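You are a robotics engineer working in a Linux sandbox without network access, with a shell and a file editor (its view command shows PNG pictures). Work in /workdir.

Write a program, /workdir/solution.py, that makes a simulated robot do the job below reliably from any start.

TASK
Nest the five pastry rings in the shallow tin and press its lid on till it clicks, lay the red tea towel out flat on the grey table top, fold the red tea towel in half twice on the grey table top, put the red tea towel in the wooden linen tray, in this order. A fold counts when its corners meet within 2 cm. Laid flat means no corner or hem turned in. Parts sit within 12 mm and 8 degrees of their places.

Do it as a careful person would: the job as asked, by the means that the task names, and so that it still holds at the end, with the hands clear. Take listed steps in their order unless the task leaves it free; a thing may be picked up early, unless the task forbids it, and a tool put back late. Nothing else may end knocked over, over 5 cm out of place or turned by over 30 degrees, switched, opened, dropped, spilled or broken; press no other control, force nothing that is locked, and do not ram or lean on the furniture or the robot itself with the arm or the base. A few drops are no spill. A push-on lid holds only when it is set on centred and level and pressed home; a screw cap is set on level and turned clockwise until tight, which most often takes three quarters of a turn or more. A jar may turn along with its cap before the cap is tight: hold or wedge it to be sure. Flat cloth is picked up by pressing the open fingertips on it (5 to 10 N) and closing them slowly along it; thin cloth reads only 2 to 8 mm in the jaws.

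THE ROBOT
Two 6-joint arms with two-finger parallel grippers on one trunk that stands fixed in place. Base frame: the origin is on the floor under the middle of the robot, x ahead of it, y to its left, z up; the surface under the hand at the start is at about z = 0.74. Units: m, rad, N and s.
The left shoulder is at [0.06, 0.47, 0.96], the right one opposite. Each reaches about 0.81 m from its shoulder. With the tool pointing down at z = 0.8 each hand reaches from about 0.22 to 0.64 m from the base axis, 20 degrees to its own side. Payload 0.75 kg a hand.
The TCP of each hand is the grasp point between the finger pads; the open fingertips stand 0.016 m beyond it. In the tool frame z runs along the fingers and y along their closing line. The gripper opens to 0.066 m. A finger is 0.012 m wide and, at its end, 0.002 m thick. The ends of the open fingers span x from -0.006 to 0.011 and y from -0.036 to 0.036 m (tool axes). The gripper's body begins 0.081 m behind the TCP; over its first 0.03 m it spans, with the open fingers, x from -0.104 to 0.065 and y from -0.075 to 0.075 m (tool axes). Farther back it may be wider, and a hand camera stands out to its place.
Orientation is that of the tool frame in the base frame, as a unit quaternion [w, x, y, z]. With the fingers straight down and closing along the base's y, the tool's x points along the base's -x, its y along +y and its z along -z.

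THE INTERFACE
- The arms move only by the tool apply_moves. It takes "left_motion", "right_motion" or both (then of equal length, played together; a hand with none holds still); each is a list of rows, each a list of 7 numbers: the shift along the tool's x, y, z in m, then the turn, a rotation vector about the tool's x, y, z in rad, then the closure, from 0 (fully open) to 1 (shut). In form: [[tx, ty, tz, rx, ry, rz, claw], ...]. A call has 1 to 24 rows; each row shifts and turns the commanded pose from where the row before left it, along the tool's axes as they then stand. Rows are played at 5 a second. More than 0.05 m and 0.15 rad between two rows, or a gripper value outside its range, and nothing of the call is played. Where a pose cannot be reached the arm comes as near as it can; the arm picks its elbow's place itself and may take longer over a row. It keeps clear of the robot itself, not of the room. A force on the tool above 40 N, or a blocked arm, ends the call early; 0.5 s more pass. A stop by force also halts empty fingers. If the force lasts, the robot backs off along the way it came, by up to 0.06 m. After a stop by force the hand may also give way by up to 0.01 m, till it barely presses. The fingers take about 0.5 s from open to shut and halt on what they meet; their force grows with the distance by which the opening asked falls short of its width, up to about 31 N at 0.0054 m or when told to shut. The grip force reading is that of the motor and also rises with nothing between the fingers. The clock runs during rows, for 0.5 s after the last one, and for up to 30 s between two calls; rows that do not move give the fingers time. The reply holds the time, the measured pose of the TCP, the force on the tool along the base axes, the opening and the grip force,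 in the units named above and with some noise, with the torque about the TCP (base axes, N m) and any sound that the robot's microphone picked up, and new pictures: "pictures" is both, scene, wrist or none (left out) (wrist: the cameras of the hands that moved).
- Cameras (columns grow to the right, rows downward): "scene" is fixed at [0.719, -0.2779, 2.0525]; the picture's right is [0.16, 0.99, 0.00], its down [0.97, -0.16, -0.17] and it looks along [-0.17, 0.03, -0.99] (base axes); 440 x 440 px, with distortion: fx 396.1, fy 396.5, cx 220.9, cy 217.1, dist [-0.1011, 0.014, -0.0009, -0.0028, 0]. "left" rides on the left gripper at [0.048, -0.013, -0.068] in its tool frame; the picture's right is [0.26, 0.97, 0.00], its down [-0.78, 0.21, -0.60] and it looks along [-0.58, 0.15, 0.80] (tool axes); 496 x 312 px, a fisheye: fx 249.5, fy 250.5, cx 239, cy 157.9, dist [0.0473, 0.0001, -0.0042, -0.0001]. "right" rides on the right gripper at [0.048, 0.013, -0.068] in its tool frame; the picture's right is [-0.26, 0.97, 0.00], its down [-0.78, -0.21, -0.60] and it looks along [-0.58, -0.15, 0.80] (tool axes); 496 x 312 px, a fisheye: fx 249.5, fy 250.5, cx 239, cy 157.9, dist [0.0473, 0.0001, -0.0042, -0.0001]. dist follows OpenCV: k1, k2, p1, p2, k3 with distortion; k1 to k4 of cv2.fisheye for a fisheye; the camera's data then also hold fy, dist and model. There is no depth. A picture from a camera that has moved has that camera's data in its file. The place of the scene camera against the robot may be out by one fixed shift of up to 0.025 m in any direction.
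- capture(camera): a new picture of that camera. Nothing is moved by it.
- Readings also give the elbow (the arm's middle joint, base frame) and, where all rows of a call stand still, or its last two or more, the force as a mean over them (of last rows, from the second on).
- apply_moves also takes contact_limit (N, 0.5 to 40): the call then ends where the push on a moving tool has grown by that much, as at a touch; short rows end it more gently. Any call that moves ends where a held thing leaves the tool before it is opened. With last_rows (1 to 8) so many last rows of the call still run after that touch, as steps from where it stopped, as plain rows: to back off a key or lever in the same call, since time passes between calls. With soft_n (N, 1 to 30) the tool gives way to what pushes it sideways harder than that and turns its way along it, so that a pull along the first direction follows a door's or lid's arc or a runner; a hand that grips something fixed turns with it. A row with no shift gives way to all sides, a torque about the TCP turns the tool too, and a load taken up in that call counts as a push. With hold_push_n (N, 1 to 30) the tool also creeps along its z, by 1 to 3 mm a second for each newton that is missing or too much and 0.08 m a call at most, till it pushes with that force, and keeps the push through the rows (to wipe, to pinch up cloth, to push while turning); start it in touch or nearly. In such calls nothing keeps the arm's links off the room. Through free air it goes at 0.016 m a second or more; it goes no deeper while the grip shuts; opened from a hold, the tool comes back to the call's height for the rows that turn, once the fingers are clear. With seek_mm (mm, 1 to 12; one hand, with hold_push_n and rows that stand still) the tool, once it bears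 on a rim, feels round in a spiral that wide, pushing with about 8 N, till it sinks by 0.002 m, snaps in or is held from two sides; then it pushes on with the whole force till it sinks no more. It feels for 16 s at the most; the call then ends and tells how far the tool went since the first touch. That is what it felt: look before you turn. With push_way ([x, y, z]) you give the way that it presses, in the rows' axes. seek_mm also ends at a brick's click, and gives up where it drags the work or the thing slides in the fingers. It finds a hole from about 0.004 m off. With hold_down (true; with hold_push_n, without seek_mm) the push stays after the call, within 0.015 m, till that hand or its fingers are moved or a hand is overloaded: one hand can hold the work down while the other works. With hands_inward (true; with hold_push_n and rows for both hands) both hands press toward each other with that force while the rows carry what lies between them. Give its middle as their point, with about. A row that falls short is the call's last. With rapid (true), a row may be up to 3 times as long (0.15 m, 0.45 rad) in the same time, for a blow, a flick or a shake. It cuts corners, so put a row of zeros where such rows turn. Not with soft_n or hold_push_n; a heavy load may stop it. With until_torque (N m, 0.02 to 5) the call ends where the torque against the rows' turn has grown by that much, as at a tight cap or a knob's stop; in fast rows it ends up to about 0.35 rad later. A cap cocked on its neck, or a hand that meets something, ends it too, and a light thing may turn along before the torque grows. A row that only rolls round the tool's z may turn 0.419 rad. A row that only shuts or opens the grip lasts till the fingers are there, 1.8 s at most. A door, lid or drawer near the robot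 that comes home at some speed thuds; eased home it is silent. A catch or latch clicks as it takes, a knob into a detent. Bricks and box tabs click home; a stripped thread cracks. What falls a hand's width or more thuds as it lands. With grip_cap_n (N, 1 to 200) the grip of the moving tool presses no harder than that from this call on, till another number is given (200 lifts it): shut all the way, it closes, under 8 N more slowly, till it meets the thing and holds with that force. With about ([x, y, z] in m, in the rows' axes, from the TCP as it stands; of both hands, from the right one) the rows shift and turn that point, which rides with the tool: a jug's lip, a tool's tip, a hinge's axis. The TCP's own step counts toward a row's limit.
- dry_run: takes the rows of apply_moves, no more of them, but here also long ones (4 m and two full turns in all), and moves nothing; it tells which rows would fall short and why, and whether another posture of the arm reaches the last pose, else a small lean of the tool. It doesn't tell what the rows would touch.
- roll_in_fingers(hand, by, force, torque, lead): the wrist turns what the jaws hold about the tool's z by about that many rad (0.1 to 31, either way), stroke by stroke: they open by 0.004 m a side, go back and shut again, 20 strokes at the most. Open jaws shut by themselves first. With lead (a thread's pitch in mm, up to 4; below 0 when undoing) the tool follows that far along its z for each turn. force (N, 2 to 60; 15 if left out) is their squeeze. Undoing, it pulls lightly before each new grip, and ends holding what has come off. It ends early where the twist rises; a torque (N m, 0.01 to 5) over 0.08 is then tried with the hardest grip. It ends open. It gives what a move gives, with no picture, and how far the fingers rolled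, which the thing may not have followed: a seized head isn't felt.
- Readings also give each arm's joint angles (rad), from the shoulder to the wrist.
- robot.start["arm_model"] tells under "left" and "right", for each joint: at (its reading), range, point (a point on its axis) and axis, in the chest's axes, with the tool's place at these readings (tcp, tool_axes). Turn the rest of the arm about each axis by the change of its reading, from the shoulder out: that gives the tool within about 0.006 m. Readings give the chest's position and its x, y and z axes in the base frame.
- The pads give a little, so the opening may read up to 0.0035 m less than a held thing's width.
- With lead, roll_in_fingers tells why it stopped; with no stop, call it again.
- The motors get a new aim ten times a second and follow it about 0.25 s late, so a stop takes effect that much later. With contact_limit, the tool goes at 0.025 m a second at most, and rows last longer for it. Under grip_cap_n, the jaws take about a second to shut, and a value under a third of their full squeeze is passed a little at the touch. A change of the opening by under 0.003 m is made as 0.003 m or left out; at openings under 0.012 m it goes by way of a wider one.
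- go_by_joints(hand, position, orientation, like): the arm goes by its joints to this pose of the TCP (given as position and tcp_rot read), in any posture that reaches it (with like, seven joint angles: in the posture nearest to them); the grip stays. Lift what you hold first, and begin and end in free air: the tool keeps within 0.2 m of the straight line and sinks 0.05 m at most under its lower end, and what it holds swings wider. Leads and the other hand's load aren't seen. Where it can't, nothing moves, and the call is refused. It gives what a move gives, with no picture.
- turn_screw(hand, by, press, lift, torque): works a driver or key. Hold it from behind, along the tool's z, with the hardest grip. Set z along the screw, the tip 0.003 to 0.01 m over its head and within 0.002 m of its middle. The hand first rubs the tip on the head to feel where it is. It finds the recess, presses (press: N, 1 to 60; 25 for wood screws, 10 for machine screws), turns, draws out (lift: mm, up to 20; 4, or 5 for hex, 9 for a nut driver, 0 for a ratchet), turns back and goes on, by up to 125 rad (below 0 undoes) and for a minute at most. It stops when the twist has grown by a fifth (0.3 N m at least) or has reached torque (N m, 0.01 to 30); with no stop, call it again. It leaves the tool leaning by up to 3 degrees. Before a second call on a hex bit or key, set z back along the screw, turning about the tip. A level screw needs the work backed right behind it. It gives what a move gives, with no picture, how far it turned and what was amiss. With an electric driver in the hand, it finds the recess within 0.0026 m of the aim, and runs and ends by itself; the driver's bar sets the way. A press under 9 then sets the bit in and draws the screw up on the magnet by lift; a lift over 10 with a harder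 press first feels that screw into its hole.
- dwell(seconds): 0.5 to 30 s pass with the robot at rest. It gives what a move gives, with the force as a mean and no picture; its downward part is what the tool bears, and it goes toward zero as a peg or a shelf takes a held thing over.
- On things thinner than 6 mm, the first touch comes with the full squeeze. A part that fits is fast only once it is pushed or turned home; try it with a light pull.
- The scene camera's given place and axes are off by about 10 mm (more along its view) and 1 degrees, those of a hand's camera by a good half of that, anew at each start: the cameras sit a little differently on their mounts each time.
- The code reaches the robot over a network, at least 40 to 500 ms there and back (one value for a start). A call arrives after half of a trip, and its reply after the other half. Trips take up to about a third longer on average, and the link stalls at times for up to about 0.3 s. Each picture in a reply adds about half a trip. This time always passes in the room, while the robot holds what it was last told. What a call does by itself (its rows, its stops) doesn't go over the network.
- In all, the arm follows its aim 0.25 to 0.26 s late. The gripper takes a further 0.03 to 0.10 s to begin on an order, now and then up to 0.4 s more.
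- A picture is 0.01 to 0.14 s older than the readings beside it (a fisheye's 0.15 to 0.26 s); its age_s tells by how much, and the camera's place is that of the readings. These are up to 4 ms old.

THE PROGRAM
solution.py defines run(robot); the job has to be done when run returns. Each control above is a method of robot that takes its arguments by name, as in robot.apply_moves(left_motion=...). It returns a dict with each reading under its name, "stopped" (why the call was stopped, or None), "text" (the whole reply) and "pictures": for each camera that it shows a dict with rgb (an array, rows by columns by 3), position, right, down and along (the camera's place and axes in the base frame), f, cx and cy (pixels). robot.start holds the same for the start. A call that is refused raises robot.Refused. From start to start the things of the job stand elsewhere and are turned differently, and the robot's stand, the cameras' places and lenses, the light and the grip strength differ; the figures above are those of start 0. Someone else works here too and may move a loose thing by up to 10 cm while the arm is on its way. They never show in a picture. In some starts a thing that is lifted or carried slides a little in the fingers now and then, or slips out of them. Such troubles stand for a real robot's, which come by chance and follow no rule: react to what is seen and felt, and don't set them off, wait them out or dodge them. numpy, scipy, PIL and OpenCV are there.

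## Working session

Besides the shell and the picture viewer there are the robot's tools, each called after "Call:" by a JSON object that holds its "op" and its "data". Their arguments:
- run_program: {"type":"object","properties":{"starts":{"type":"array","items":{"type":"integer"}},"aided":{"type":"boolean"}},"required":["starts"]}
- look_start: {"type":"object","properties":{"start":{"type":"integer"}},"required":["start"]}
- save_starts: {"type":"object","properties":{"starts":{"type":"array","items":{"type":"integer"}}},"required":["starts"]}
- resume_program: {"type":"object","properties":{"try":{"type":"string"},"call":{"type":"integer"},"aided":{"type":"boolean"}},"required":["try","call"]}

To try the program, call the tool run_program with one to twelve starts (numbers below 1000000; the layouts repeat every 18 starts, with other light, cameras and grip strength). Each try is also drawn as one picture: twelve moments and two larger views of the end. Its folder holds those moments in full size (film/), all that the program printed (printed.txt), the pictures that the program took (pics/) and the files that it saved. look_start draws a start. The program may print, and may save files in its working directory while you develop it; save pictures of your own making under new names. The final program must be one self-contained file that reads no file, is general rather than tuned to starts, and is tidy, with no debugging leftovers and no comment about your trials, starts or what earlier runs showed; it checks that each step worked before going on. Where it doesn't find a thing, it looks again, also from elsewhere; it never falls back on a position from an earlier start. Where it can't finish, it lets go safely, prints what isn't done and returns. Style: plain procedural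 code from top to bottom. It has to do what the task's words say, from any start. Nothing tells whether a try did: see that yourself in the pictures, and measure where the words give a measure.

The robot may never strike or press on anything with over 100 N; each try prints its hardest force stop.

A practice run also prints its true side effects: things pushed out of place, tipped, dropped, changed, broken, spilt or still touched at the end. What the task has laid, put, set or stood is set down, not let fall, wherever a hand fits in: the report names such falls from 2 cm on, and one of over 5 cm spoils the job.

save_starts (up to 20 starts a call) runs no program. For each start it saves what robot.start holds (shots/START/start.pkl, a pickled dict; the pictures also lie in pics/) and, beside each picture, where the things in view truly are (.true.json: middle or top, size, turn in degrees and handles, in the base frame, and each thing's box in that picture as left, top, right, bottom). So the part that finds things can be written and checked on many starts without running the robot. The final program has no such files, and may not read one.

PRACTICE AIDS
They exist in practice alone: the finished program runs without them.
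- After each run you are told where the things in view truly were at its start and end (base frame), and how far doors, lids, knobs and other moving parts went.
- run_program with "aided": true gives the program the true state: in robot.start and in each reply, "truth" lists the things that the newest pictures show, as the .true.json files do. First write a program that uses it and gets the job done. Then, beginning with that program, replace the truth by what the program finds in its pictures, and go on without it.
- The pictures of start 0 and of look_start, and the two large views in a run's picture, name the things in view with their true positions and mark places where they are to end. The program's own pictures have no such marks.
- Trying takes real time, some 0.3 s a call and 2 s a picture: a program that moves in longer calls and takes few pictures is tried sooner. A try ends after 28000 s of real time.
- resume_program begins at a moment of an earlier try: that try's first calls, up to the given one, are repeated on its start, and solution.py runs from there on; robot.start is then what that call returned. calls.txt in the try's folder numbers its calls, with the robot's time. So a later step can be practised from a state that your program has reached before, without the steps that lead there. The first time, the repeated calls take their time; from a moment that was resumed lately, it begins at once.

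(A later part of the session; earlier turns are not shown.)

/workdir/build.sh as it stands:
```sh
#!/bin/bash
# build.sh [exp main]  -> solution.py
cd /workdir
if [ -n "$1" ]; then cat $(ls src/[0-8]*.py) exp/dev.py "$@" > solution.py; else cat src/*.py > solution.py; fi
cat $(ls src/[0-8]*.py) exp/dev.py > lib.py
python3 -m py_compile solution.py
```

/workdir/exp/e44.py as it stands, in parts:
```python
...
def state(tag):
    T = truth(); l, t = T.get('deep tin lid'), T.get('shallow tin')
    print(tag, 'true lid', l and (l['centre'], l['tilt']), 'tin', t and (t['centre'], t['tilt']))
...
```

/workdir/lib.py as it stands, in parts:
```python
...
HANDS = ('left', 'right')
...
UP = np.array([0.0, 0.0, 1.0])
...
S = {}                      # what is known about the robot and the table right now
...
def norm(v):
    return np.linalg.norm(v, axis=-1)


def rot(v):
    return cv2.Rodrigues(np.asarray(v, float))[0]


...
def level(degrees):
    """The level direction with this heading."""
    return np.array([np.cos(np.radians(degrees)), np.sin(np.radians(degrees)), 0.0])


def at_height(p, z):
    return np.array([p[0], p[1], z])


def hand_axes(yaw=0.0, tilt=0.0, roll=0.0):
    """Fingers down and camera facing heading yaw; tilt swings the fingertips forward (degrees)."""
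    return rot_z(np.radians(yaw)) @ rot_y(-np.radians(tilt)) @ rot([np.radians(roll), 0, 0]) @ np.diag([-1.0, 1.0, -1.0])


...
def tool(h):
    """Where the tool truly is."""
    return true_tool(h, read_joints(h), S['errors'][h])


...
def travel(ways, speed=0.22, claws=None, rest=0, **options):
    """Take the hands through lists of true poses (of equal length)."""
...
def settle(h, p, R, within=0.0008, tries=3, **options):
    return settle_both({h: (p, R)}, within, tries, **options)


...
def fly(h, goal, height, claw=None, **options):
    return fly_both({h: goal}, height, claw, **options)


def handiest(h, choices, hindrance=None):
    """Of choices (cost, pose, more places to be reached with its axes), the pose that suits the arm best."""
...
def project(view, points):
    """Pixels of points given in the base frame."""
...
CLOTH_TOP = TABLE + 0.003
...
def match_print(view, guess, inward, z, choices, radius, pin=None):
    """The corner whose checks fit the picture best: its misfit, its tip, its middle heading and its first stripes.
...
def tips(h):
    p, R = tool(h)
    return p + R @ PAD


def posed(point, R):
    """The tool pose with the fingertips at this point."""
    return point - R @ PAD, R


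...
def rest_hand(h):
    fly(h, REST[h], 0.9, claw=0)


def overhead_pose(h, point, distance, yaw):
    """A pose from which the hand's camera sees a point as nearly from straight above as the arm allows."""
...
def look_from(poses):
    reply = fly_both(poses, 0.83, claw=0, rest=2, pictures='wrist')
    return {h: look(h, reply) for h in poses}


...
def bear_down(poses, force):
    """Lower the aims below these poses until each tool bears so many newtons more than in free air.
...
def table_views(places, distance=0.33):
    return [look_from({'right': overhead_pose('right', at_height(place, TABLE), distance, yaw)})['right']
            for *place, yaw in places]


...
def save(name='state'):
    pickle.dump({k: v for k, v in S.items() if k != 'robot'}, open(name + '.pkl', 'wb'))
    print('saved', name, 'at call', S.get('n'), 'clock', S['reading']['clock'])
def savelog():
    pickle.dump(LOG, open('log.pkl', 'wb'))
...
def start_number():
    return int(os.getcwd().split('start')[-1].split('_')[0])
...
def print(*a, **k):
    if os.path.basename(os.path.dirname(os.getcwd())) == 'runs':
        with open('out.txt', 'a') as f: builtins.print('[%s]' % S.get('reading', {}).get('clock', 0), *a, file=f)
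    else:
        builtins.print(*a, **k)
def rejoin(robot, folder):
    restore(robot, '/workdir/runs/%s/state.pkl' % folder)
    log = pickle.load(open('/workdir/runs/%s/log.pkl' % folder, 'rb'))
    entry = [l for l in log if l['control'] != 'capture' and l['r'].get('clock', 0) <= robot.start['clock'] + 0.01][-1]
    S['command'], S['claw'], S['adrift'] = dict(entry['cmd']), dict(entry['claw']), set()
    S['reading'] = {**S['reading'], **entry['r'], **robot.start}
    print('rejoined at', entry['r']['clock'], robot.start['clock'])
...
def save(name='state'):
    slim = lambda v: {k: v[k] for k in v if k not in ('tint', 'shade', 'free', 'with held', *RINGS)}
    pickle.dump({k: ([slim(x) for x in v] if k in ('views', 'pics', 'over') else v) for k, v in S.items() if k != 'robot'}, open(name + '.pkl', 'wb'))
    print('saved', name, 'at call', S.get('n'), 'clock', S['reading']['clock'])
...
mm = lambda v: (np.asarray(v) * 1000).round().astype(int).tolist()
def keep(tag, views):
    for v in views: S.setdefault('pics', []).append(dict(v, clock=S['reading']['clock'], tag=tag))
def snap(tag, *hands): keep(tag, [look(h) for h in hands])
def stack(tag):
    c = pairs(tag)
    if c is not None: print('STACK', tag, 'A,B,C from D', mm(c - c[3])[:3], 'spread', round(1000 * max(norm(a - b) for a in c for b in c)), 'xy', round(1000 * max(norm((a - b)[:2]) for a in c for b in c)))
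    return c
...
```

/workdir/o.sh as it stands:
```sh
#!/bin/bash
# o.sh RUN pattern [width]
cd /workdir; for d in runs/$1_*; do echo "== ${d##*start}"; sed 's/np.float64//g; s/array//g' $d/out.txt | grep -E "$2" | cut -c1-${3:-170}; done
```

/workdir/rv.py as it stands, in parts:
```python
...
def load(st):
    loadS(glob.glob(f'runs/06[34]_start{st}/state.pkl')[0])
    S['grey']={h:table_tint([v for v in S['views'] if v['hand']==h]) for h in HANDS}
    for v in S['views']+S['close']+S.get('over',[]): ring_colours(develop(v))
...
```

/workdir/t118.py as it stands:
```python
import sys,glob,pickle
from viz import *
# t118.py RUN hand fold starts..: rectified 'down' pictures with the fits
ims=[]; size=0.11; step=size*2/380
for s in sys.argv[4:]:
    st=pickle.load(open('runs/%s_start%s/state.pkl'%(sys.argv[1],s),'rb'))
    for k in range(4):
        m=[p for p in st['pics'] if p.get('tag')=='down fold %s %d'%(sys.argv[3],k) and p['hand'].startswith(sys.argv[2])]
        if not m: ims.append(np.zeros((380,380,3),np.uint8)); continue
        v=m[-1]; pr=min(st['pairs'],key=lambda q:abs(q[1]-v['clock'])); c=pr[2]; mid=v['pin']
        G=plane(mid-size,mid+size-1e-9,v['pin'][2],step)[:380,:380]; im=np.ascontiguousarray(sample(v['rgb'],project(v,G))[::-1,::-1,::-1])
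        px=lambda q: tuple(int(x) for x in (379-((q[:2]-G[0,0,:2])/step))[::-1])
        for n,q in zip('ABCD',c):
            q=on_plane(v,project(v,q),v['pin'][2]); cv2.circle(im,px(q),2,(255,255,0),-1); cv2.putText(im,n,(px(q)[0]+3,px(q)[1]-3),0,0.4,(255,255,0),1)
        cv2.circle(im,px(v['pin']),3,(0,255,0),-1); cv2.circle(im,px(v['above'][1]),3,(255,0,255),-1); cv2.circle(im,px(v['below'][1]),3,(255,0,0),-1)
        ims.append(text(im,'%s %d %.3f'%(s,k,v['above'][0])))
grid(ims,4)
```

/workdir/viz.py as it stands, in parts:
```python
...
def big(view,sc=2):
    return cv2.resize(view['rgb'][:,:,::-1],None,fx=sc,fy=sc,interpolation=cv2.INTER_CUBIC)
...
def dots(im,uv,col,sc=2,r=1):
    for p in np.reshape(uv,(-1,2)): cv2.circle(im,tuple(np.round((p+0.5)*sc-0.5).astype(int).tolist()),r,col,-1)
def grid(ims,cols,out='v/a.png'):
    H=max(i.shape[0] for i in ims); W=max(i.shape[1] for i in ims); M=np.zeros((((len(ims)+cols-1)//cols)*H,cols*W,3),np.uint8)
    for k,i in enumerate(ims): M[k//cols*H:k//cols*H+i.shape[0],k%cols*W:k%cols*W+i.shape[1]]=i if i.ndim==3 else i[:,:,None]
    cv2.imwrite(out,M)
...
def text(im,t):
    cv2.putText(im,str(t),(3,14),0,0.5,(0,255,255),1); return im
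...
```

View /workdir/v/a.png

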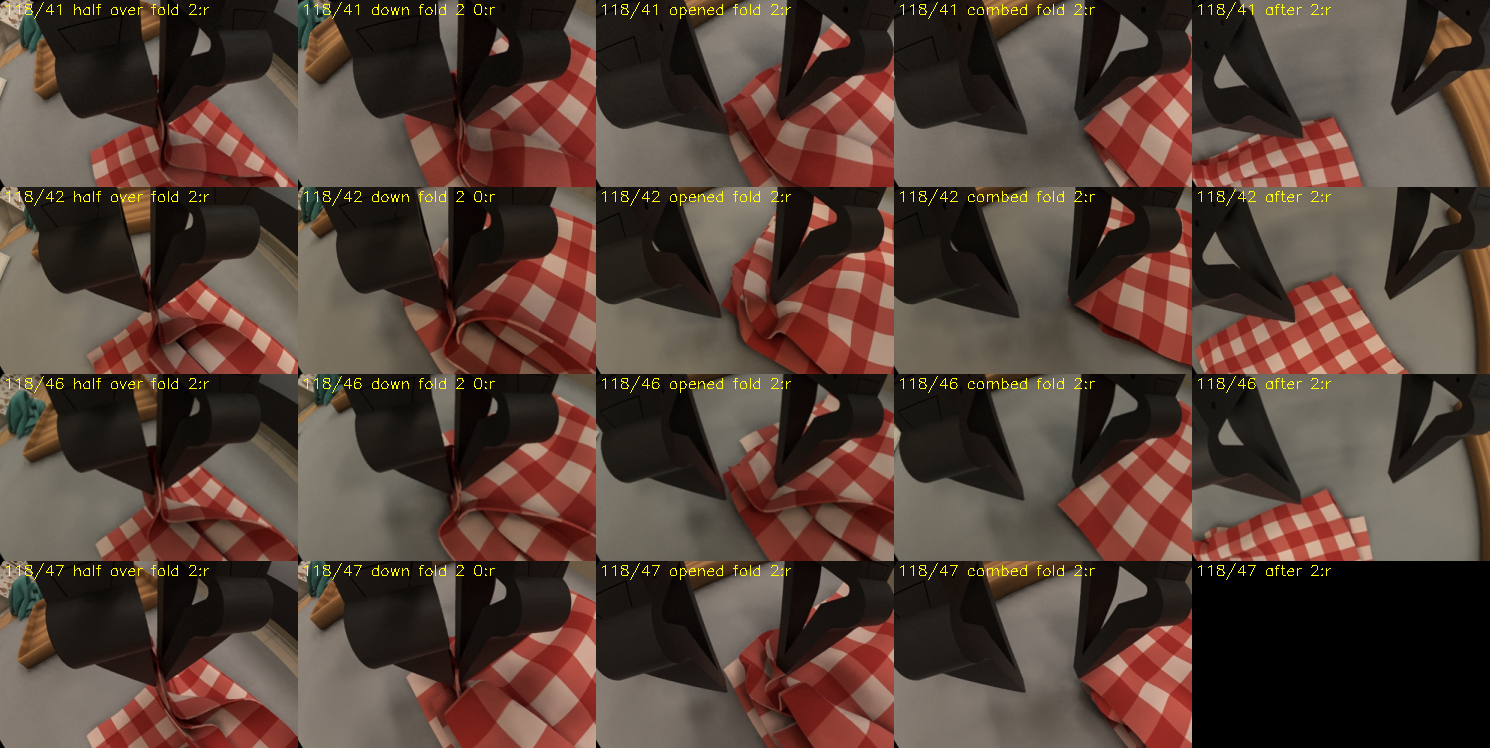

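```bash
cd /workdir && ./o.sh 102 'STACK|FOLD1|turned' 120 | grep -v MARK | head -90; sed -n '/^def comb/,/^def [a-z]*_fold/p' src_ctx16/8*.py src_ctx16/7*.py | head -60; sed -n '/^def second_fold/,/^def put/p' src_ctx16/8*.py exp/m2.py | head -60
```

```text
== 36
[218.0] FOLD1 A-D [3, 11, -2] B-C [12, 8, 12] C [405, -382, 743] D [298, -70, 743] top 0.777 open 0.5 spread 339
[236.6] turned A-D [-9, 5, -1] B-C [-27, 93, 12] C [591, -315, 741] D [243, -282, 742] top 0.775 open 0.52 spread 359
== 37
[188.4] FOLD1 A-D [-9, -4, -1] B-C [-9, 19, 7] C [333, -321, 741] D [314, 31, 742] top 0.76 open 0.5 spread 353
[206.8] turned A-D [6, -12, -2] B-C [-18, -10, 7] C [585, -194, 741] D [236, -238, 743] top 0.758 open 0.51 spread 352
[249.1] STACK over A,B,C from D [[5, -9, -2], [33, 23, 39], [25, 47, 25]] tips [32, 36, 24] spread 65
[253.1] STACK released A,B,C from D [[5, -11, -2], [1, 15, 16], [-2, 31, 16]] tips [20, -2, 91] spread 46
[264.4] STACK pressed A,B,C from D [[7, -15, 2], [-5, 7, 5], [-2, 29, 17]] tips [12, 9, 4] spread 47
[269.1] STACK FOLD2 A,B,C from D [[6, -15, -2], [-4, 8, 10], [-3, 29, 12]] tips [11, 19, 94] spread 47
[293.2] STACK spun A,B,C from D [[-14, -8, -2], [7, 5, 10], [26, 5, 13]] tips [87, -121, 41] spread 45
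[334.1] STACK gripped A,B,C from D [[-14, -8, -1], [7, 5, 10], [26, 5, 12]] tips [155, -89, 27] spread 44
[343.7] STACK TRAY A,B,C from D [[-15, -9, -2], [11, -19, 9], [29, -28, 8]] tips [142, -145, 86] spread 49
== 38
== 41
[199.8] FOLD1 A-D [6, -4, 2] B-C [3, 21, 9] C [311, -288, 741] D [296, 64, 741] top 0.759 open 0.52 spread 352
[216.8] turned A-D [3, 6, 2] B-C [-21, 2, 9] C [574, -185, 741] D [226, -222, 741] top 0.759 open 0.51 spread 350
[259.1] STACK over A,B,C from D [[2, 6, 2], [22, 32, 38], [21, 48, 29]] tips [26, 42, 29] spread 60
[263.7] STACK released A,B,C from D [[-1, 5, 1], [-1, 29, 17], [1, 31, 25]] tips [9, 14, 98] spread 40
[277.0] STACK pressed A,B,C from D [[-2, 5, 1], [-17, 15, 1], [-16, 12, 2]] tips [0, 20, 3] spread 23
[282.0] STACK FOLD2 A,B,C from D [[-2, 5, 1], [-15, 14, 0], [-13, 13, 14]] tips [-2, 35, 94] spread 23
[301.5] STACK spun A,B,C from D [[5, 3, 1], [11, 18, 0], [10, 13, 14]] tips [94, -115, 42] spread 22
[344.5] STACK gripped A,B,C from D [[3, 7, 1], [8, 22, 0], [6, 15, 12]] tips [157, -65, 25] spread 23
[353.1] STACK TRAY A,B,C from D [[3, -1, 2], [8, 11, 1], [7, 0, 12]] tips [143, -102, 92] spread 16
== 42
[192.9] FOLD1 A-D [-7, -9, -3] B-C [-7, 12, 0] C [334, -351, 741] D [293, 0, 744] top 0.76 open 0.51 spread 353
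[211.5] turned A-D [10, -9, -3] B-C [-10, -10, 0] C [586, -200, 741] D [237, -246, 744] top 0.759 open 0.51 spread 352
[254.8] STACK over A,B,C from D [[8, -9, -3], [23, 34, 21], [11, 45, 19]] tips [24, 34, 24] spread 58
[260.0] STACK released A,B,C from D [[9, -12, -3], [14, 30, 2], [1, 27, 20]] tips [13, -7, 91] spread 46
[269.4] STACK pressed A,B,C from D [[8, -15, 3], [7, 21, 4], [-5, 4, 3]] tips [12, 8, 8] spread 36
[274.0] STACK FOLD2 A,B,C from D [[8, -15, 0], [7, 23, 7], [-2, 12, 22]] tips [11, 19, 95] spread 39
[295.0] STACK spun A,B,C from D [[-17, -1, 0], [17, -17, 6], [10, -5, 23]] tips [19, -153, 46] spread 38
[337.1] STACK gripped A,B,C from D [[-18, -2, 0], [18, -18, 7], [10, -7, 23]] tips [102, -149, 28] spread 40
[347.0] STACK TRAY A,B,C from D [[-18, -1, -1], [15, -20, 12], [9, -19, 20]] tips [101, -163, 85] spread 40
== 44
[222.4] FOLD1 A-D [-3, 5, 0] B-C [-4, 24, 8] C [311, -281, 741] D [305, 72, 741] top 0.759 open 0.52 spread 358
[243.2] turned A-D [-5, -3, 0] B-C [-24, -6, 8] C [579, -186, 741] D [231, -239, 741] top 0.759 open 0.52 spread 357
[293.1] STACK over A,B,C from D [[-5, -4, 0], [15, 22, 38], [11, 43, 25]] tips [20, 39, 26] spread 56
[298.8] STACK released A,B,C from D [[-5, -4, 0], [5, 20, 17], [-13, 35, 19]] tips [8, 6, 94] spread 44
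[312.3] STACK pressed A,B,C from D [[-6, -4, 1], [3, 16, 8], [-21, 27, 1]] tips [1, 14, 3] spread 34
[317.6] STACK FOLD2 A,B,C from D [[-7, -3, 0], [2, 18, 9], [-22, 28, 5]] tips [2, 26, 95] spread 36
[339.2] STACK spun A,B,C from D [[-1, 8, 0], [15, -8, 11], [35, 11, 10]] tips [20, -135, 47] spread 38
[389.9] STACK gripped A,B,C from D [[-2, 8, 0], [17, -6, 12], [34, 16, 11]] tips [110, -132, 25] spread 39
[399.9] STACK TRAY A,B,C from D [[-5, 3, 1], [25, 24, 12], [33, 24, 20]] tips [120, -139, 88] spread 47
== 45
[278.4] FOLD1 A-D [-1, -8, -1] B-C [0, 27, 6] C [366, -385, 741] D [291, -46, 742] top 0.768 open 0.5 spread 347
[298.0] turned A-D [7, -3, -1] B-C [-30, 36, 1] C [581, -232, 741] D [235, -251, 742] top 0.769 open 0.5 spread 347
[343.9] STACK over A,B,C from D [[3, -3, -1], [27, 47, 22], [26, 34, 24]] tips [29, 33, 25] spread 60
[348.5] STACK released A,B,C from D [[3, -6, -1], [37, 40, 23], [44, 23, 23]] tips [11, 4, 93] spread 62
[358.8] STACK pressed A,B,C from D [[2, -8, 2], [38, 31, 15], [35, 2, 10]] tips [27, 23, 5] spread 55
[363.7] STACK FOLD2 A,B,C from D [[3, -9, -1], [-26, 28, 18], [46, 5, 19]] tips [26, 32, 94] spread 76
[388.5] STACK spun A,B,C from D [[-7, -5, -1], [20, 35, 13], [19, -46, 13]] tips [74, -112, 41] spread 81
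[428.2] STACK gripped A,B,C from D [[-8, -6, -1], [19, 36, 11], [20, -42, 13]] tips [157, -77, 35] spread 78
[438.8] STACK TRAY A,B,C from D [[-8, -5, -1], [20, 36, 10], [20, -43, 13]] tips [158, -481, 105] spread 79
== 48
[245.1] FOLD1 A-D [-1, -13, 0] B-C [-11, 12, 8] C [338, -351, 741] D [311, 0, 741] top 0.761 open 0.5 spread 352
[266.0] turned A-D [13, -3, 0] B-C [-9, -10, 9] C [572, -211, 741] D [223, -250, 741] top 0.759 open 0.5 spread 351
[317.9] STACK over A,B,C from D [[14, -8, 0], [20, 22, 42], [21, 55, 33]] tips [28, 37, 28] spread 71
[323.4] STACK released A,B,C from D [[16, -15, 0], [0, 9, 21], [-4, 23, 20]] tips [17, 0, 93] spread 47
[336.7] STACK pressed A,B,C from D [[19, -21, 1], [-13, -10, 1], [-4, 21, 19]] tips [5, 9, 2] spread 51
[341.8] STACK FOLD2 A,B,C from D [[19, -21, 0], [-11, -6, 7], [-5, 21, 17]] tips [8, 22, 97] spread 51
[367.4] STACK spun A,B,C from D [[-20, -20, 0], [-7, 11, 7], [17, 6, 11]] tips [68, -119, 43] spread 47
[410.0] STACK gripped A,B,C from D [[-19, -20, 0], [-4, 11, 8], [19, 7, 9]] tips [137, -83, 27] spread 47
[420.4] STACK TRAY A,B,C from D [[-23, -11, 0], [3, 7, 9], [17, -11, 11]] tips [130, -113, 96] spread 41
def second_fold(below):
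    """Hang the doubled towel by its left edge, turn it to face the robot and fold it in the same way."""
    width = 0.052
    found = see_corners({'left': (below['left'] + [0.245, 0, 0.005], -135, -45), 'right': (below['left'], -45, 45)})
    print('corners 2', found)
    clear = {'left': 0.008, 'right': 0.005}
    S['facing'] = {'left': 45, 'right': 135}
    scrape({h: pinching_pose(h, at_height(tip, CLOTH_TOP) + (width / 2 - clear[h]) * level(way), way, 90) for h, (tip, way, _) in found.items()},
           {h: level(way) for h, (_, way, _) in found.items()}, width)
    pairs('scraped')
    half = norm((tips('left') - tips('right'))[:2]) / 2 + 0.003
    middle, x, y = (tips('left') + tips('right')) / 2, 0.27, S['lane']
    print('half', half)
    carry([(middle[0], middle[1] - 0.04, TABLE + 0.15, -90), (middle[0], middle[1] - 0.08, TABLE + 0.41, -85),
           (0.33, y, TABLE + 0.41, 0), (x, y, TABLE + 0.38, 0), (x, y, TABLE + 0.35, 0)], half, rest=14)
    pairs('hang')
    stroke = [(0.02, 0.34), (0.05, 0.325), (0.08, 0.30), (0.12, 0.262), (0.16, 0.22), (0.2, 0.18), (0.24, 0.14),
              (0.265, 0.118), (0.275, 0.11)]
    sweep([(x + ahead, y, TABLE + z, 0) for ahead, z in stroke], half)
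    pairs('half laid')
    reply = carry([(x + 0.19, y, TABLE + 0.13, 0), (x + 0.11, y, TABLE + 0.09, 0)], half, speed=0.15, rest=2, pictures='wrist')
    views = {h: look(h, reply) for h in HANDS}; S['pics'] += views.values()
    below = {h: corner_in(views[h], np.array([x + 0.035, y + 0.125 * SIDE[h], CLOTH_TOP]), -45 * SIDE[h], CLOTH_TOP + 0.002) for h in HANDS}
    pairs('near'); print('below', below)
    TAIL[:] = 0.03, 0.03
    lay_on_corners({h: tip for h, (tip, _, _) in below.items()})
    return {h: tip for h, (tip, _, _) in below.items()}
import traceback
def variant(base): return int(os.path.basename(os.getcwd())[:3]) - base
def keep(tag, views):
    for v in views: S['pics'].append(dict(v, clock=S['reading']['clock'], tag=tag))
def snap(tag, *hands): keep(tag, [look(h) for h in hands])
def stack(tag):
    c = pairs(tag)
    if c is not None: print('STACK', tag, 'A,B,C from D', ((c - c[3]) * 1000).round().astype(int).tolist()[:3], 'tips', ((tips('right') - c[3]) * 1000).round().astype(int).tolist(), 'spread', round(1000 * max(norm(a - b) for a in c for b in c)))
    return c
def seen(found): return {h: (f[0].round(4).tolist(), round(f[1]), round(float(f[2]), 2)) for h, f in found.items()}
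def observe(point, ways=((90, 35), (0, -15)), h='right', distance=0.2):
    for yaw, tilt in ways:
        R = hand_axes(yaw, tilt)
        keep('observe', [look_from({h: (viewing(h, point, R, distance), R)})[h]])
def see_corners(guesses, tag='corner'):
    views = look_from({h: overhead_pose(h, place + 0.02 * level(inward), 0.19, yaw) for h, (place, inward, yaw) in guesses.items()})
    keep(tag, views.values())
    return {h: corner_in(views[h], place, inward, place[2]) for h, (place, inward, _) in guesses.items()}
def scrape(poses, inward, width):
    steps = set_fingers(poses, inward, width, 7)
    pins = {h: fingertips(h, inward[h])[1] for h in poses}
    start, lead = dict(S['command']), {h: 0.003 * inward[h] for h in poses}
    widths, smooth = np.linspace(width, 0.012, 11), True
    for first in (1, 6):
        paths = {}
        for h in poses:
            step = np.clip(steps[h], 0.0, 0.005)
            paths[h] = [rocked((start[h][0] + lead[h] + inward[h] * (width - w) / 2, start[h][1]), inward[h],
                               step / (max(w, 0.016) + 0.002) - step / (width + 0.002)) for w in widths[first:first + 5]]
            paths[h].append((paths[h][-1][0] - 0.001 * UP, paths[h][-1][1]))
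        if play(paths, {h: [claw_for(w) for w in widths[first - 1:first + 5]] for h in poses})['stopped']:
            smooth = False
            break
```

```bash
cd /workdir && cat cn.py; python3 cn.py 118 'fold 2'; cat > exp/e75.py <<'EOF'
def frame_offset(c, ahead):
    see = look_from({'right': overhead_pose('right', at_height(c[2], CLOTH_TOP) + 0.02 * level(ahead + 135), 0.19, 0)})['right']
    keep('before', [see])
    m = match_print(see, at_height(c[2], c[2][2]), ahead + 135, c[2][2], [(0, 0), (0, 0.5), (0.5, 0), (0.5, 0.5)], 0.012)
    print('offset', round(float(m[0]), 3), mm(m[1] - c[2]), m[2], m[3])
    return at_height(m[1] - c[2], 0)
def tip_pose(point, yaw, lean=0, toward=0):
    R = rot(np.radians(lean) * np.cross(level(toward), UP))
    return handiest('right', [(abs(t) / 20, posed(point, R @ hand_axes(yaw, t)), []) for t in range(-30, 35, 5)])
def stroke(points, yaw, force, lean=0, toward=0):
    h = 'right'; way = [tip_pose(p, yaw, lean, toward) for p in points]
    fly(h, (way[0][0] + 0.04 * UP, way[0][1]), 0.81, claw=1)
    settle(h, way[0][0] + 0.018 * UP, way[0][1], within=0.001)
    aim = bear_down({h: way[0]}, force)[h] - way[0][0]
    print('pressed at', mm(tips(h) - points[0]), S['reading']['right_contact_force']); stack('pressed')
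    for pose, p in zip(way[1:], points[1:]):
        travel({h: [(pose[0] + aim, pose[1])]}, speed=0.03)
        miss = at_height(p - tips(h), 0)
        if norm(miss) > 0.002:
            aim = aim + miss; travel({h: [(pose[0] + aim, pose[1])]}, speed=0.03)
        print('slid to', mm(tips(h) - p), S['reading']['right_contact_force']); stack('slid'); snap('slid', h)
    travel({h: [(tool(h)[0] + 0.05 * UP, tool(h)[1])]}, speed=0.06); stack('lifted')
def run(robot):
    n = start_number(); rejoin(robot, '118_start%d' % n); S['limit'] = robot.start['clock'] + 120; S['pics'] = []; S['pairs'] = []; S['lead'] = {h: np.zeros((2, 6)) for h in HANDS}
    try:
        ahead = {41: 15, 42: 20, 46: 13}[n]; u, v = level(ahead), level(ahead - 90)
        rest_hand('left'); c = stack('start'); c = c + frame_offset(c, ahead)
        U, V = c @ u, c @ v
        print('U', mm(U - U[3]), 'V', mm(V - V[3]))
        at = lambda a, b: at_height(a * u + b * v, CLOTH_TOP)
        low = max(U[0], U[3]); grip = max(min(U[1], U[2]) - 0.007, low + 0.004); side = min(V[1], V[2]) - 0.012
        dv = (V[0] + V[3] - V[1] - V[2]) / 2
        stroke([at(grip, side), at(grip, side + dv), at(low + 0.003, side + dv)], ahead + 90, 3)
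        c = stack('after slide'); c = c + frame_offset(c, ahead); U, V = c @ u, c @ v
        print('U', mm(U - U[3]), 'V', mm(V - V[3]))
        side = min(V[1], V[2]) - 0.010
        stroke([at(U.max() + 0.012, side) - 0.003 * UP, at(max(U[0], U[3]) + 0.002, side) - 0.003 * UP], ahead + 90, 2, 20, ahead)
        c = stack('after push'); U, V = c @ u, c @ v
        print('U', mm(U - U[3]), 'V', mm(V - V[3]))
        keep('end', table_views([(c[3][0] - 0.06, c[3][1] + 0.1, 0)], 0.3))
    except Exception:
        print('Error', traceback.format_exc()[-500:])
    save(); savelog()
EOF
./build.sh exp/e75.py
```

```text
import sys,re,glob
# cn.py RUN 'mark' -> call numbers
for d in sorted(glob.glob('runs/%s_start*'%sys.argv[1])):
    try: t=open(d+'/out.txt').read()
    except: continue
    for m in re.finditer(r'MARK %s ([\d.]+)'%sys.argv[2],t):
        c=[l.split() for l in open(d+'/calls.txt') if l.strip()]
        k=[x for x in c if len(x)>3 and x[2]=='s' and abs(float(x[1])-float(m.group(1)))<0.06]
        print(d[5:], m.group(1), [x[0] for x in k])
118_start41 390.6 ['244']
118_start42 341.5 ['212', '213']
118_start46 392.4 ['252']
```

Call:
{"op": "resume_program", "data": {"try": "118_start42", "call": 212, "aided": true}}

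```text
start 42: the program ran to its end; ended at 396 s after 33 calls; force stops 0; side effects: linen tray was pushed out of place; picture: runs/119_start42/film.png
truly, at the start (base frame, m): shallow tin middle [0.354, 0.111, 0.759], turned -103.0 degrees; purple pastry ring middle [0.514, 0.174, 0.752], turned -89.0 degrees; blue pastry ring middle [0.43, 0.274, 0.767], turned -86.0 degrees; green pastry ring middle [0.248, 0.197, 0.767], turned 59.0 degrees; yellow pastry ring middle [0.365, 0.294, 0.762], turned -95.0 degrees; red pastry ring middle [0.472, 0.095, 0.767], turned -122.0 degrees; deep tin lid middle [0.616, 0.169, 0.775], turned 26.0 degrees; red tea towel middle [0.437, -0.121, 0.757], its own corners [[0.315, -0.047, 0.77], [0.35, -0.241, 0.741], [0.578, -0.209, 0.755], [0.561, -0.054, 0.741]], 25% lying open; grey table top top [0.598, -0.123, 0.74], turned -90.0 degrees; linen tray top [0.451, -0.472, 0.746], turned -106.0 degrees; wooden linen tray middle [0.451, -0.472, 0.757], turned -106.0 degrees
truly, at the end (base frame, m): shallow tin middle [0.354, 0.111, 0.759], turned -103.0 degrees; purple pastry ring middle [0.514, 0.174, 0.752], turned -89.0 degrees; blue pastry ring middle [0.43, 0.274, 0.767], turned -86.0 degrees; green pastry ring middle [0.248, 0.197, 0.767], turned 59.0 degrees; yellow pastry ring middle [0.365, 0.294, 0.762], turned -95.0 degrees; red pastry ring middle [0.533, 0.097, 0.755], turned -108.0 degrees; deep tin lid middle [0.616, 0.169, 0.775], turned 26.0 degrees; red tea towel middle [0.415, -0.098, 0.745], its own corners [[0.491, -0.208, 0.748], [0.506, -0.194, 0.741], [0.516, -0.204, 0.741], [0.491, -0.211, 0.746]], 28% lying open; grey table top top [0.598, -0.123, 0.74], turned -90.0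 degrees; linen tray top [0.444, -0.533, 0.746], turned -102.0 degrees; pastry board middle [0.361, 0.183, 0.746], turned -88.0 degrees; wooden coaster middle [0.593, 0.146, 0.744], turned -71.0 degrees; blue washing tub middle [0.618, 0.392, 0.772], turned -90.0 degrees
```

```bash
cd /workdir; ls runs | tail -1; ./o.sh 119 '.' 150 | grep -v 'A-D'
```

```text
119_start42
== 42
[341.5] rejoined at 341.5 341.5
[344.4] STACK start A,B,C from D [[0, 6, 3], [14, 22, -3], [24, 17, 3]] spread 30 xy 29
[349.8] offset 0.134 [10, -12, 0] 149 (0.5, 0)
[349.8] U [2, 21, 28, 0] V [-6, -16, -8, 0]
[359.9] pressed at [1, 1, 5] [-12.0, -7.5, 9.4]
[359.9] STACK pressed A,B,C from D [[0, 6, 1], [15, 22, -1], [26, 17, 1]] spread 31 xy 31
[363.2] slid to [2, -3, 6] [12.9, 8.5, -3.0]
[363.2] STACK slid A,B,C from D [[0, 5, 1], [16, 20, -1], [27, 15, 2]] spread 31 xy 31
[367.1] slid to [-1, -3, 5] [-10.0, -6.9, 7.0]
[367.1] STACK slid A,B,C from D [[0, 4, 1], [15, 20, -1], [26, 14, 2]] spread 30 xy 30
[370.1] STACK lifted A,B,C from D [[0, 3, 2], [16, 18, -3], [27, 12, 4]] spread 30 xy 30
[370.1] STACK after slide A,B,C from D [[0, 3, 2], [16, 18, -3], [27, 12, 4]] spread 30 xy 30
[375.4] offset 0.111 [7, -12, 0] 143 (0.5, 0)
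[375.4] U [1, 21, 29, 0] V [-3, -11, -2, 0]
[383.3] pressed at [1, 1, 5] [-9.6, -5.5, 8.1]
[383.3] STACK pressed A,B,C from D [[0, 3, 2], [16, 18, -3], [27, 12, 4]] spread 30 xy 30
[388.1] slid to [0, 2, 5] [3.1, 2.9, 6.2]
[388.1] STACK slid A,B,C from D [[-1, 3, 0], [12, 17, -12], [13, 4, -9]] spread 24 xy 21
[390.9] STACK lifted A,B,C from D [[0, 3, 2], [15, 17, -5], [25, 7, -5]] spread 26 xy 26
[390.9] STACK after push A,B,C from D [[0, 3, 2], [15, 17, -5], [25, 7, -5]] spread 26 xy 26
[390.9] U [1, 20, 26, 0] V [-3, -11, 2, 0]
[396.4] saved state at call 187 clock 396.4
```

```bash
cd /workdir && ./o.sh 119 'A-D' 110; python3 - <<'EOF'
import pickle
from viz import *
st=pickle.load(open('runs/119_start42/state.pkl','rb')); ims=[]
for v in st['pics']:
    pr=min(st['pairs'],key=lambda q:abs(q[1]-v['clock'])); im=big(v,1.5)
    for n,q in zip('ABCD',pr[2]): dots(im,project(v,q),(255,255,0),1.5,2)
    ims.append(text(np.ascontiguousarray(im[::-1,::-1]),'%s %.0f'%(v['tag'],v['clock'])))
grid(ims,2)
EOF
```

```text
== 42
[344.4] start A-D [0, 6, 3] B-C [-10, 5, -6] C [537, -176, 747] D [513, -193, 744] top 0.776 open 0.27 spread 
[359.9] pressed A-D [0, 6, 1] B-C [-11, 5, -2] C [541, -175, 742] D [515, -192, 741] top 0.776 open 0.28 sprea
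[363.2] slid A-D [0, 5, 1] B-C [-11, 5, -3] C [545, -187, 744] D [518, -202, 742] top 0.776 open 0.28 spread 3
[367.1] slid A-D [0, 4, 1] B-C [-11, 6, -3] C [534, -191, 743] D [508, -205, 741] top 0.776 open 0.27 spread 3
[370.1] lifted A-D [0, 3, 2] B-C [-11, 6, -7] C [535, -193, 748] D [508, -205, 744] top 0.776 open 0.28 spread
[370.1] after slide A-D [0, 3, 2] B-C [-11, 6, -7] C [535, -193, 748] D [508, -205, 744] top 0.776 open 0.28 s
[383.3] pressed A-D [0, 3, 2] B-C [-11, 6, -7] C [535, -193, 748] D [508, -205, 744] top 0.776 open 0.28 sprea
[388.1] slid A-D [-1, 3, 0] B-C [-1, 13, -3] C [501, -205, 744] D [488, -209, 753] top 0.776 open 0.27 spread 
[390.9] lifted A-D [0, 3, 2] B-C [-10, 10, 0] C [516, -204, 741] D [491, -211, 746] top 0.776 open 0.28 spread
[390.9] after push A-D [0, 3, 2] B-C [-10, 10, 0] C [516, -204, 741] D [491, -211, 746] top 0.776 open 0.28 sp
```

View /workdir/v/a.png

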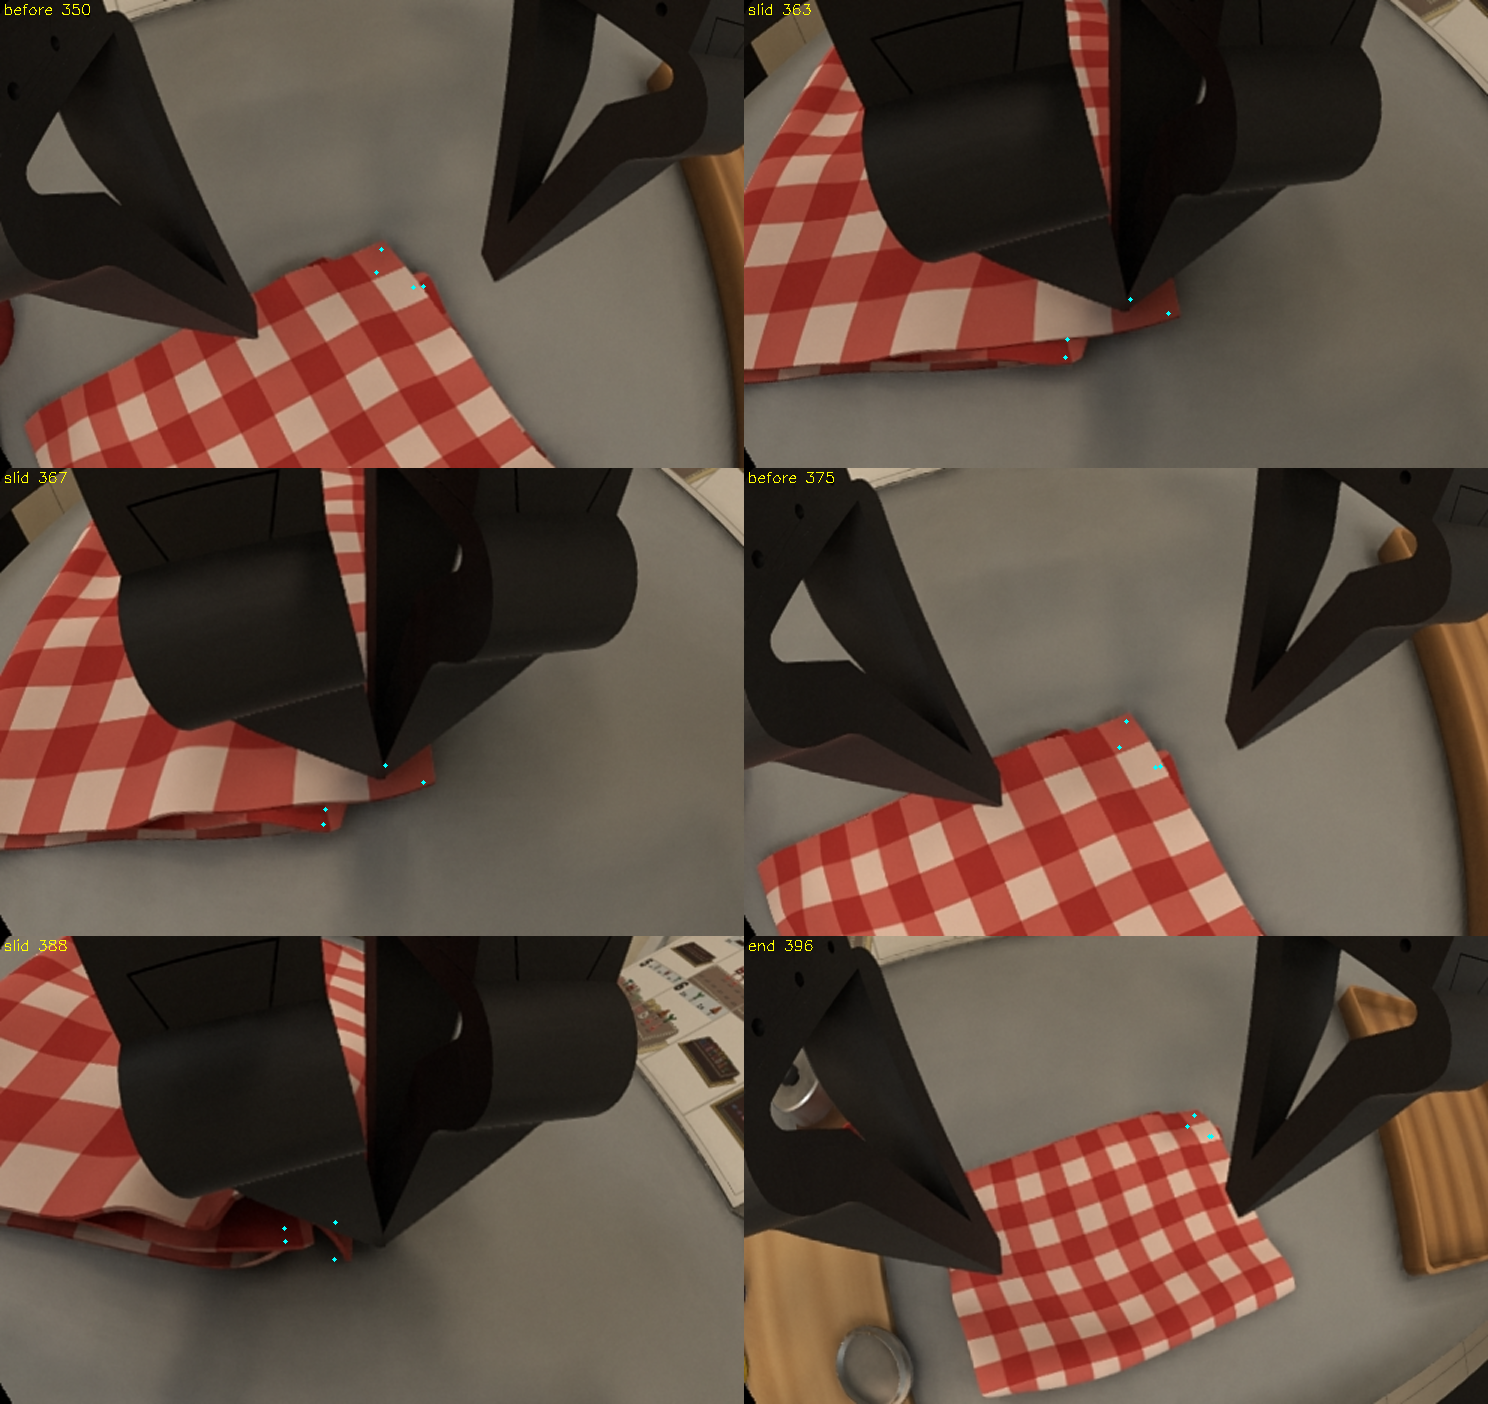

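```bash
cd /workdir
for s in 40 48 49; do echo "== $s"; sed 's/np.float64//g; s/array//g' runs/118_start$s/out.txt | awk '/corners fold 1/{p=1} /MARK fold 1/{p=0} p' | grep -E 'down right|down A' | grep -v MARK| cut -c1-130; done; python3 t118.py 118 r 1 40 41 46 47
```

```text
== 40
[198.5] down right z 5 off [-1, 1] below 0.092 [8, 1] above 0.089 [34, -36] 9 miss [10, 3]
[198.5] down A-D [-42, -26, 8] B-C [-49, 39, 18] C [562, -294, 743] D [546, 49, 741] top 0.777 open 0.48 spread 343
[209.4] down right z 4 off [-1, 2] below 0.113 [8, 3] above 0.087 [35, -33] 12 miss [3, -5]
[209.4] down A-D [-34, -14, 8] B-C [-45, 44, 19] C [564, -292, 742] D [545, 50, 741] top 0.774 open 0.49 spread 343
[221.5] down right z 4 off [0, 0] below 0.123 [8, -2] above 0.083 [34, -37] 9 miss [3, -3]
[221.5] down A-D [-23, -24, 9] B-C [-45, 46, 17] C [565, -296, 743] D [549, 48, 741] top 0.772 open 0.48 spread 344
[231.6] down right z -2 off [-2, 1] below 0.166 [8, -5] above 0.082 [37, -36] 9 miss [0, -5]
[231.6] down A-D [-36, -28, 9] B-C [-45, 45, 13] C [565, -297, 742] D [548, 53, 741] top 0.771 open 0.48 spread 350
== 48
[217.6] down right z 0 off [-1, -1] below 0.126 [8, 1] above 0.077 [27, -27] 9 miss [16, -5]
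[217.6] down A-D [-48, -20, 2] B-C [-52, 33, 12] C [575, -314, 743] D [581, 22, 747] top 0.771 open 0.51 spread 336
[225.8] down right z 0 off [-2, -1] below 0.116 [8, -8] above 0.077 [26, -27] 6 miss [9, -6]
[225.8] down A-D [-47, -26, 3] B-C [-39, 35, 12] C [569, -324, 743] D [592, 19, 747] top 0.773 open 0.51 spread 344
[237.0] down right z 0 off [0, 0] below 0.118 [8, -8] above 0.074 [27, -25] 6 miss [2, -1]
[237.0] down A-D [-49, -26, 2] B-C [-32, 30, 12] C [569, -326, 743] D [594, 21, 747] top 0.773 open 0.51 spread 348
== 49
[241.2] down right z 3 off [-2, 2] below 0.081 [-1, -1] above 0.194 [14, -26] 6 miss [22, -9]
[241.2] down A-D [-49, -23, 6] B-C [-37, 38, 23] C [553, -278, 741] D [561, 62, 743] top 0.767 open 0.48 spread 340
[252.9] down right z 2 off [-1, 4] below 0.101 [1, -2] above 0.112 [40, -27] 6 miss [-21, -6]
[252.9] down A-D [-61, -23, 13] B-C [-19, 36, 23] C [554, -279, 741] D [559, 68, 741] top 0.767 open 0.49 spread 347
[263.5] down right z 1 off [-2, -1] below 0.105 [-6, -5] above 0.081 [24, -27] 0 miss [13, -3]
[263.5] down A-D [-31, -35, 10] B-C [-37, 34, 22] C [547, -283, 741] D [575, 66, 741] top 0.768 open 0.47 spread 350
[274.8] down right z 1 off [-1, 2] below 0.113 [-3, -3] above 0.168 [14, -26] 0 miss [16, -1]
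[274.8] down A-D [-52, -27, 9] B-C [-30, 33, 23] C [550, -283, 741] D [570, 67, 741] top 0.766 open 0.48 spread 351
```

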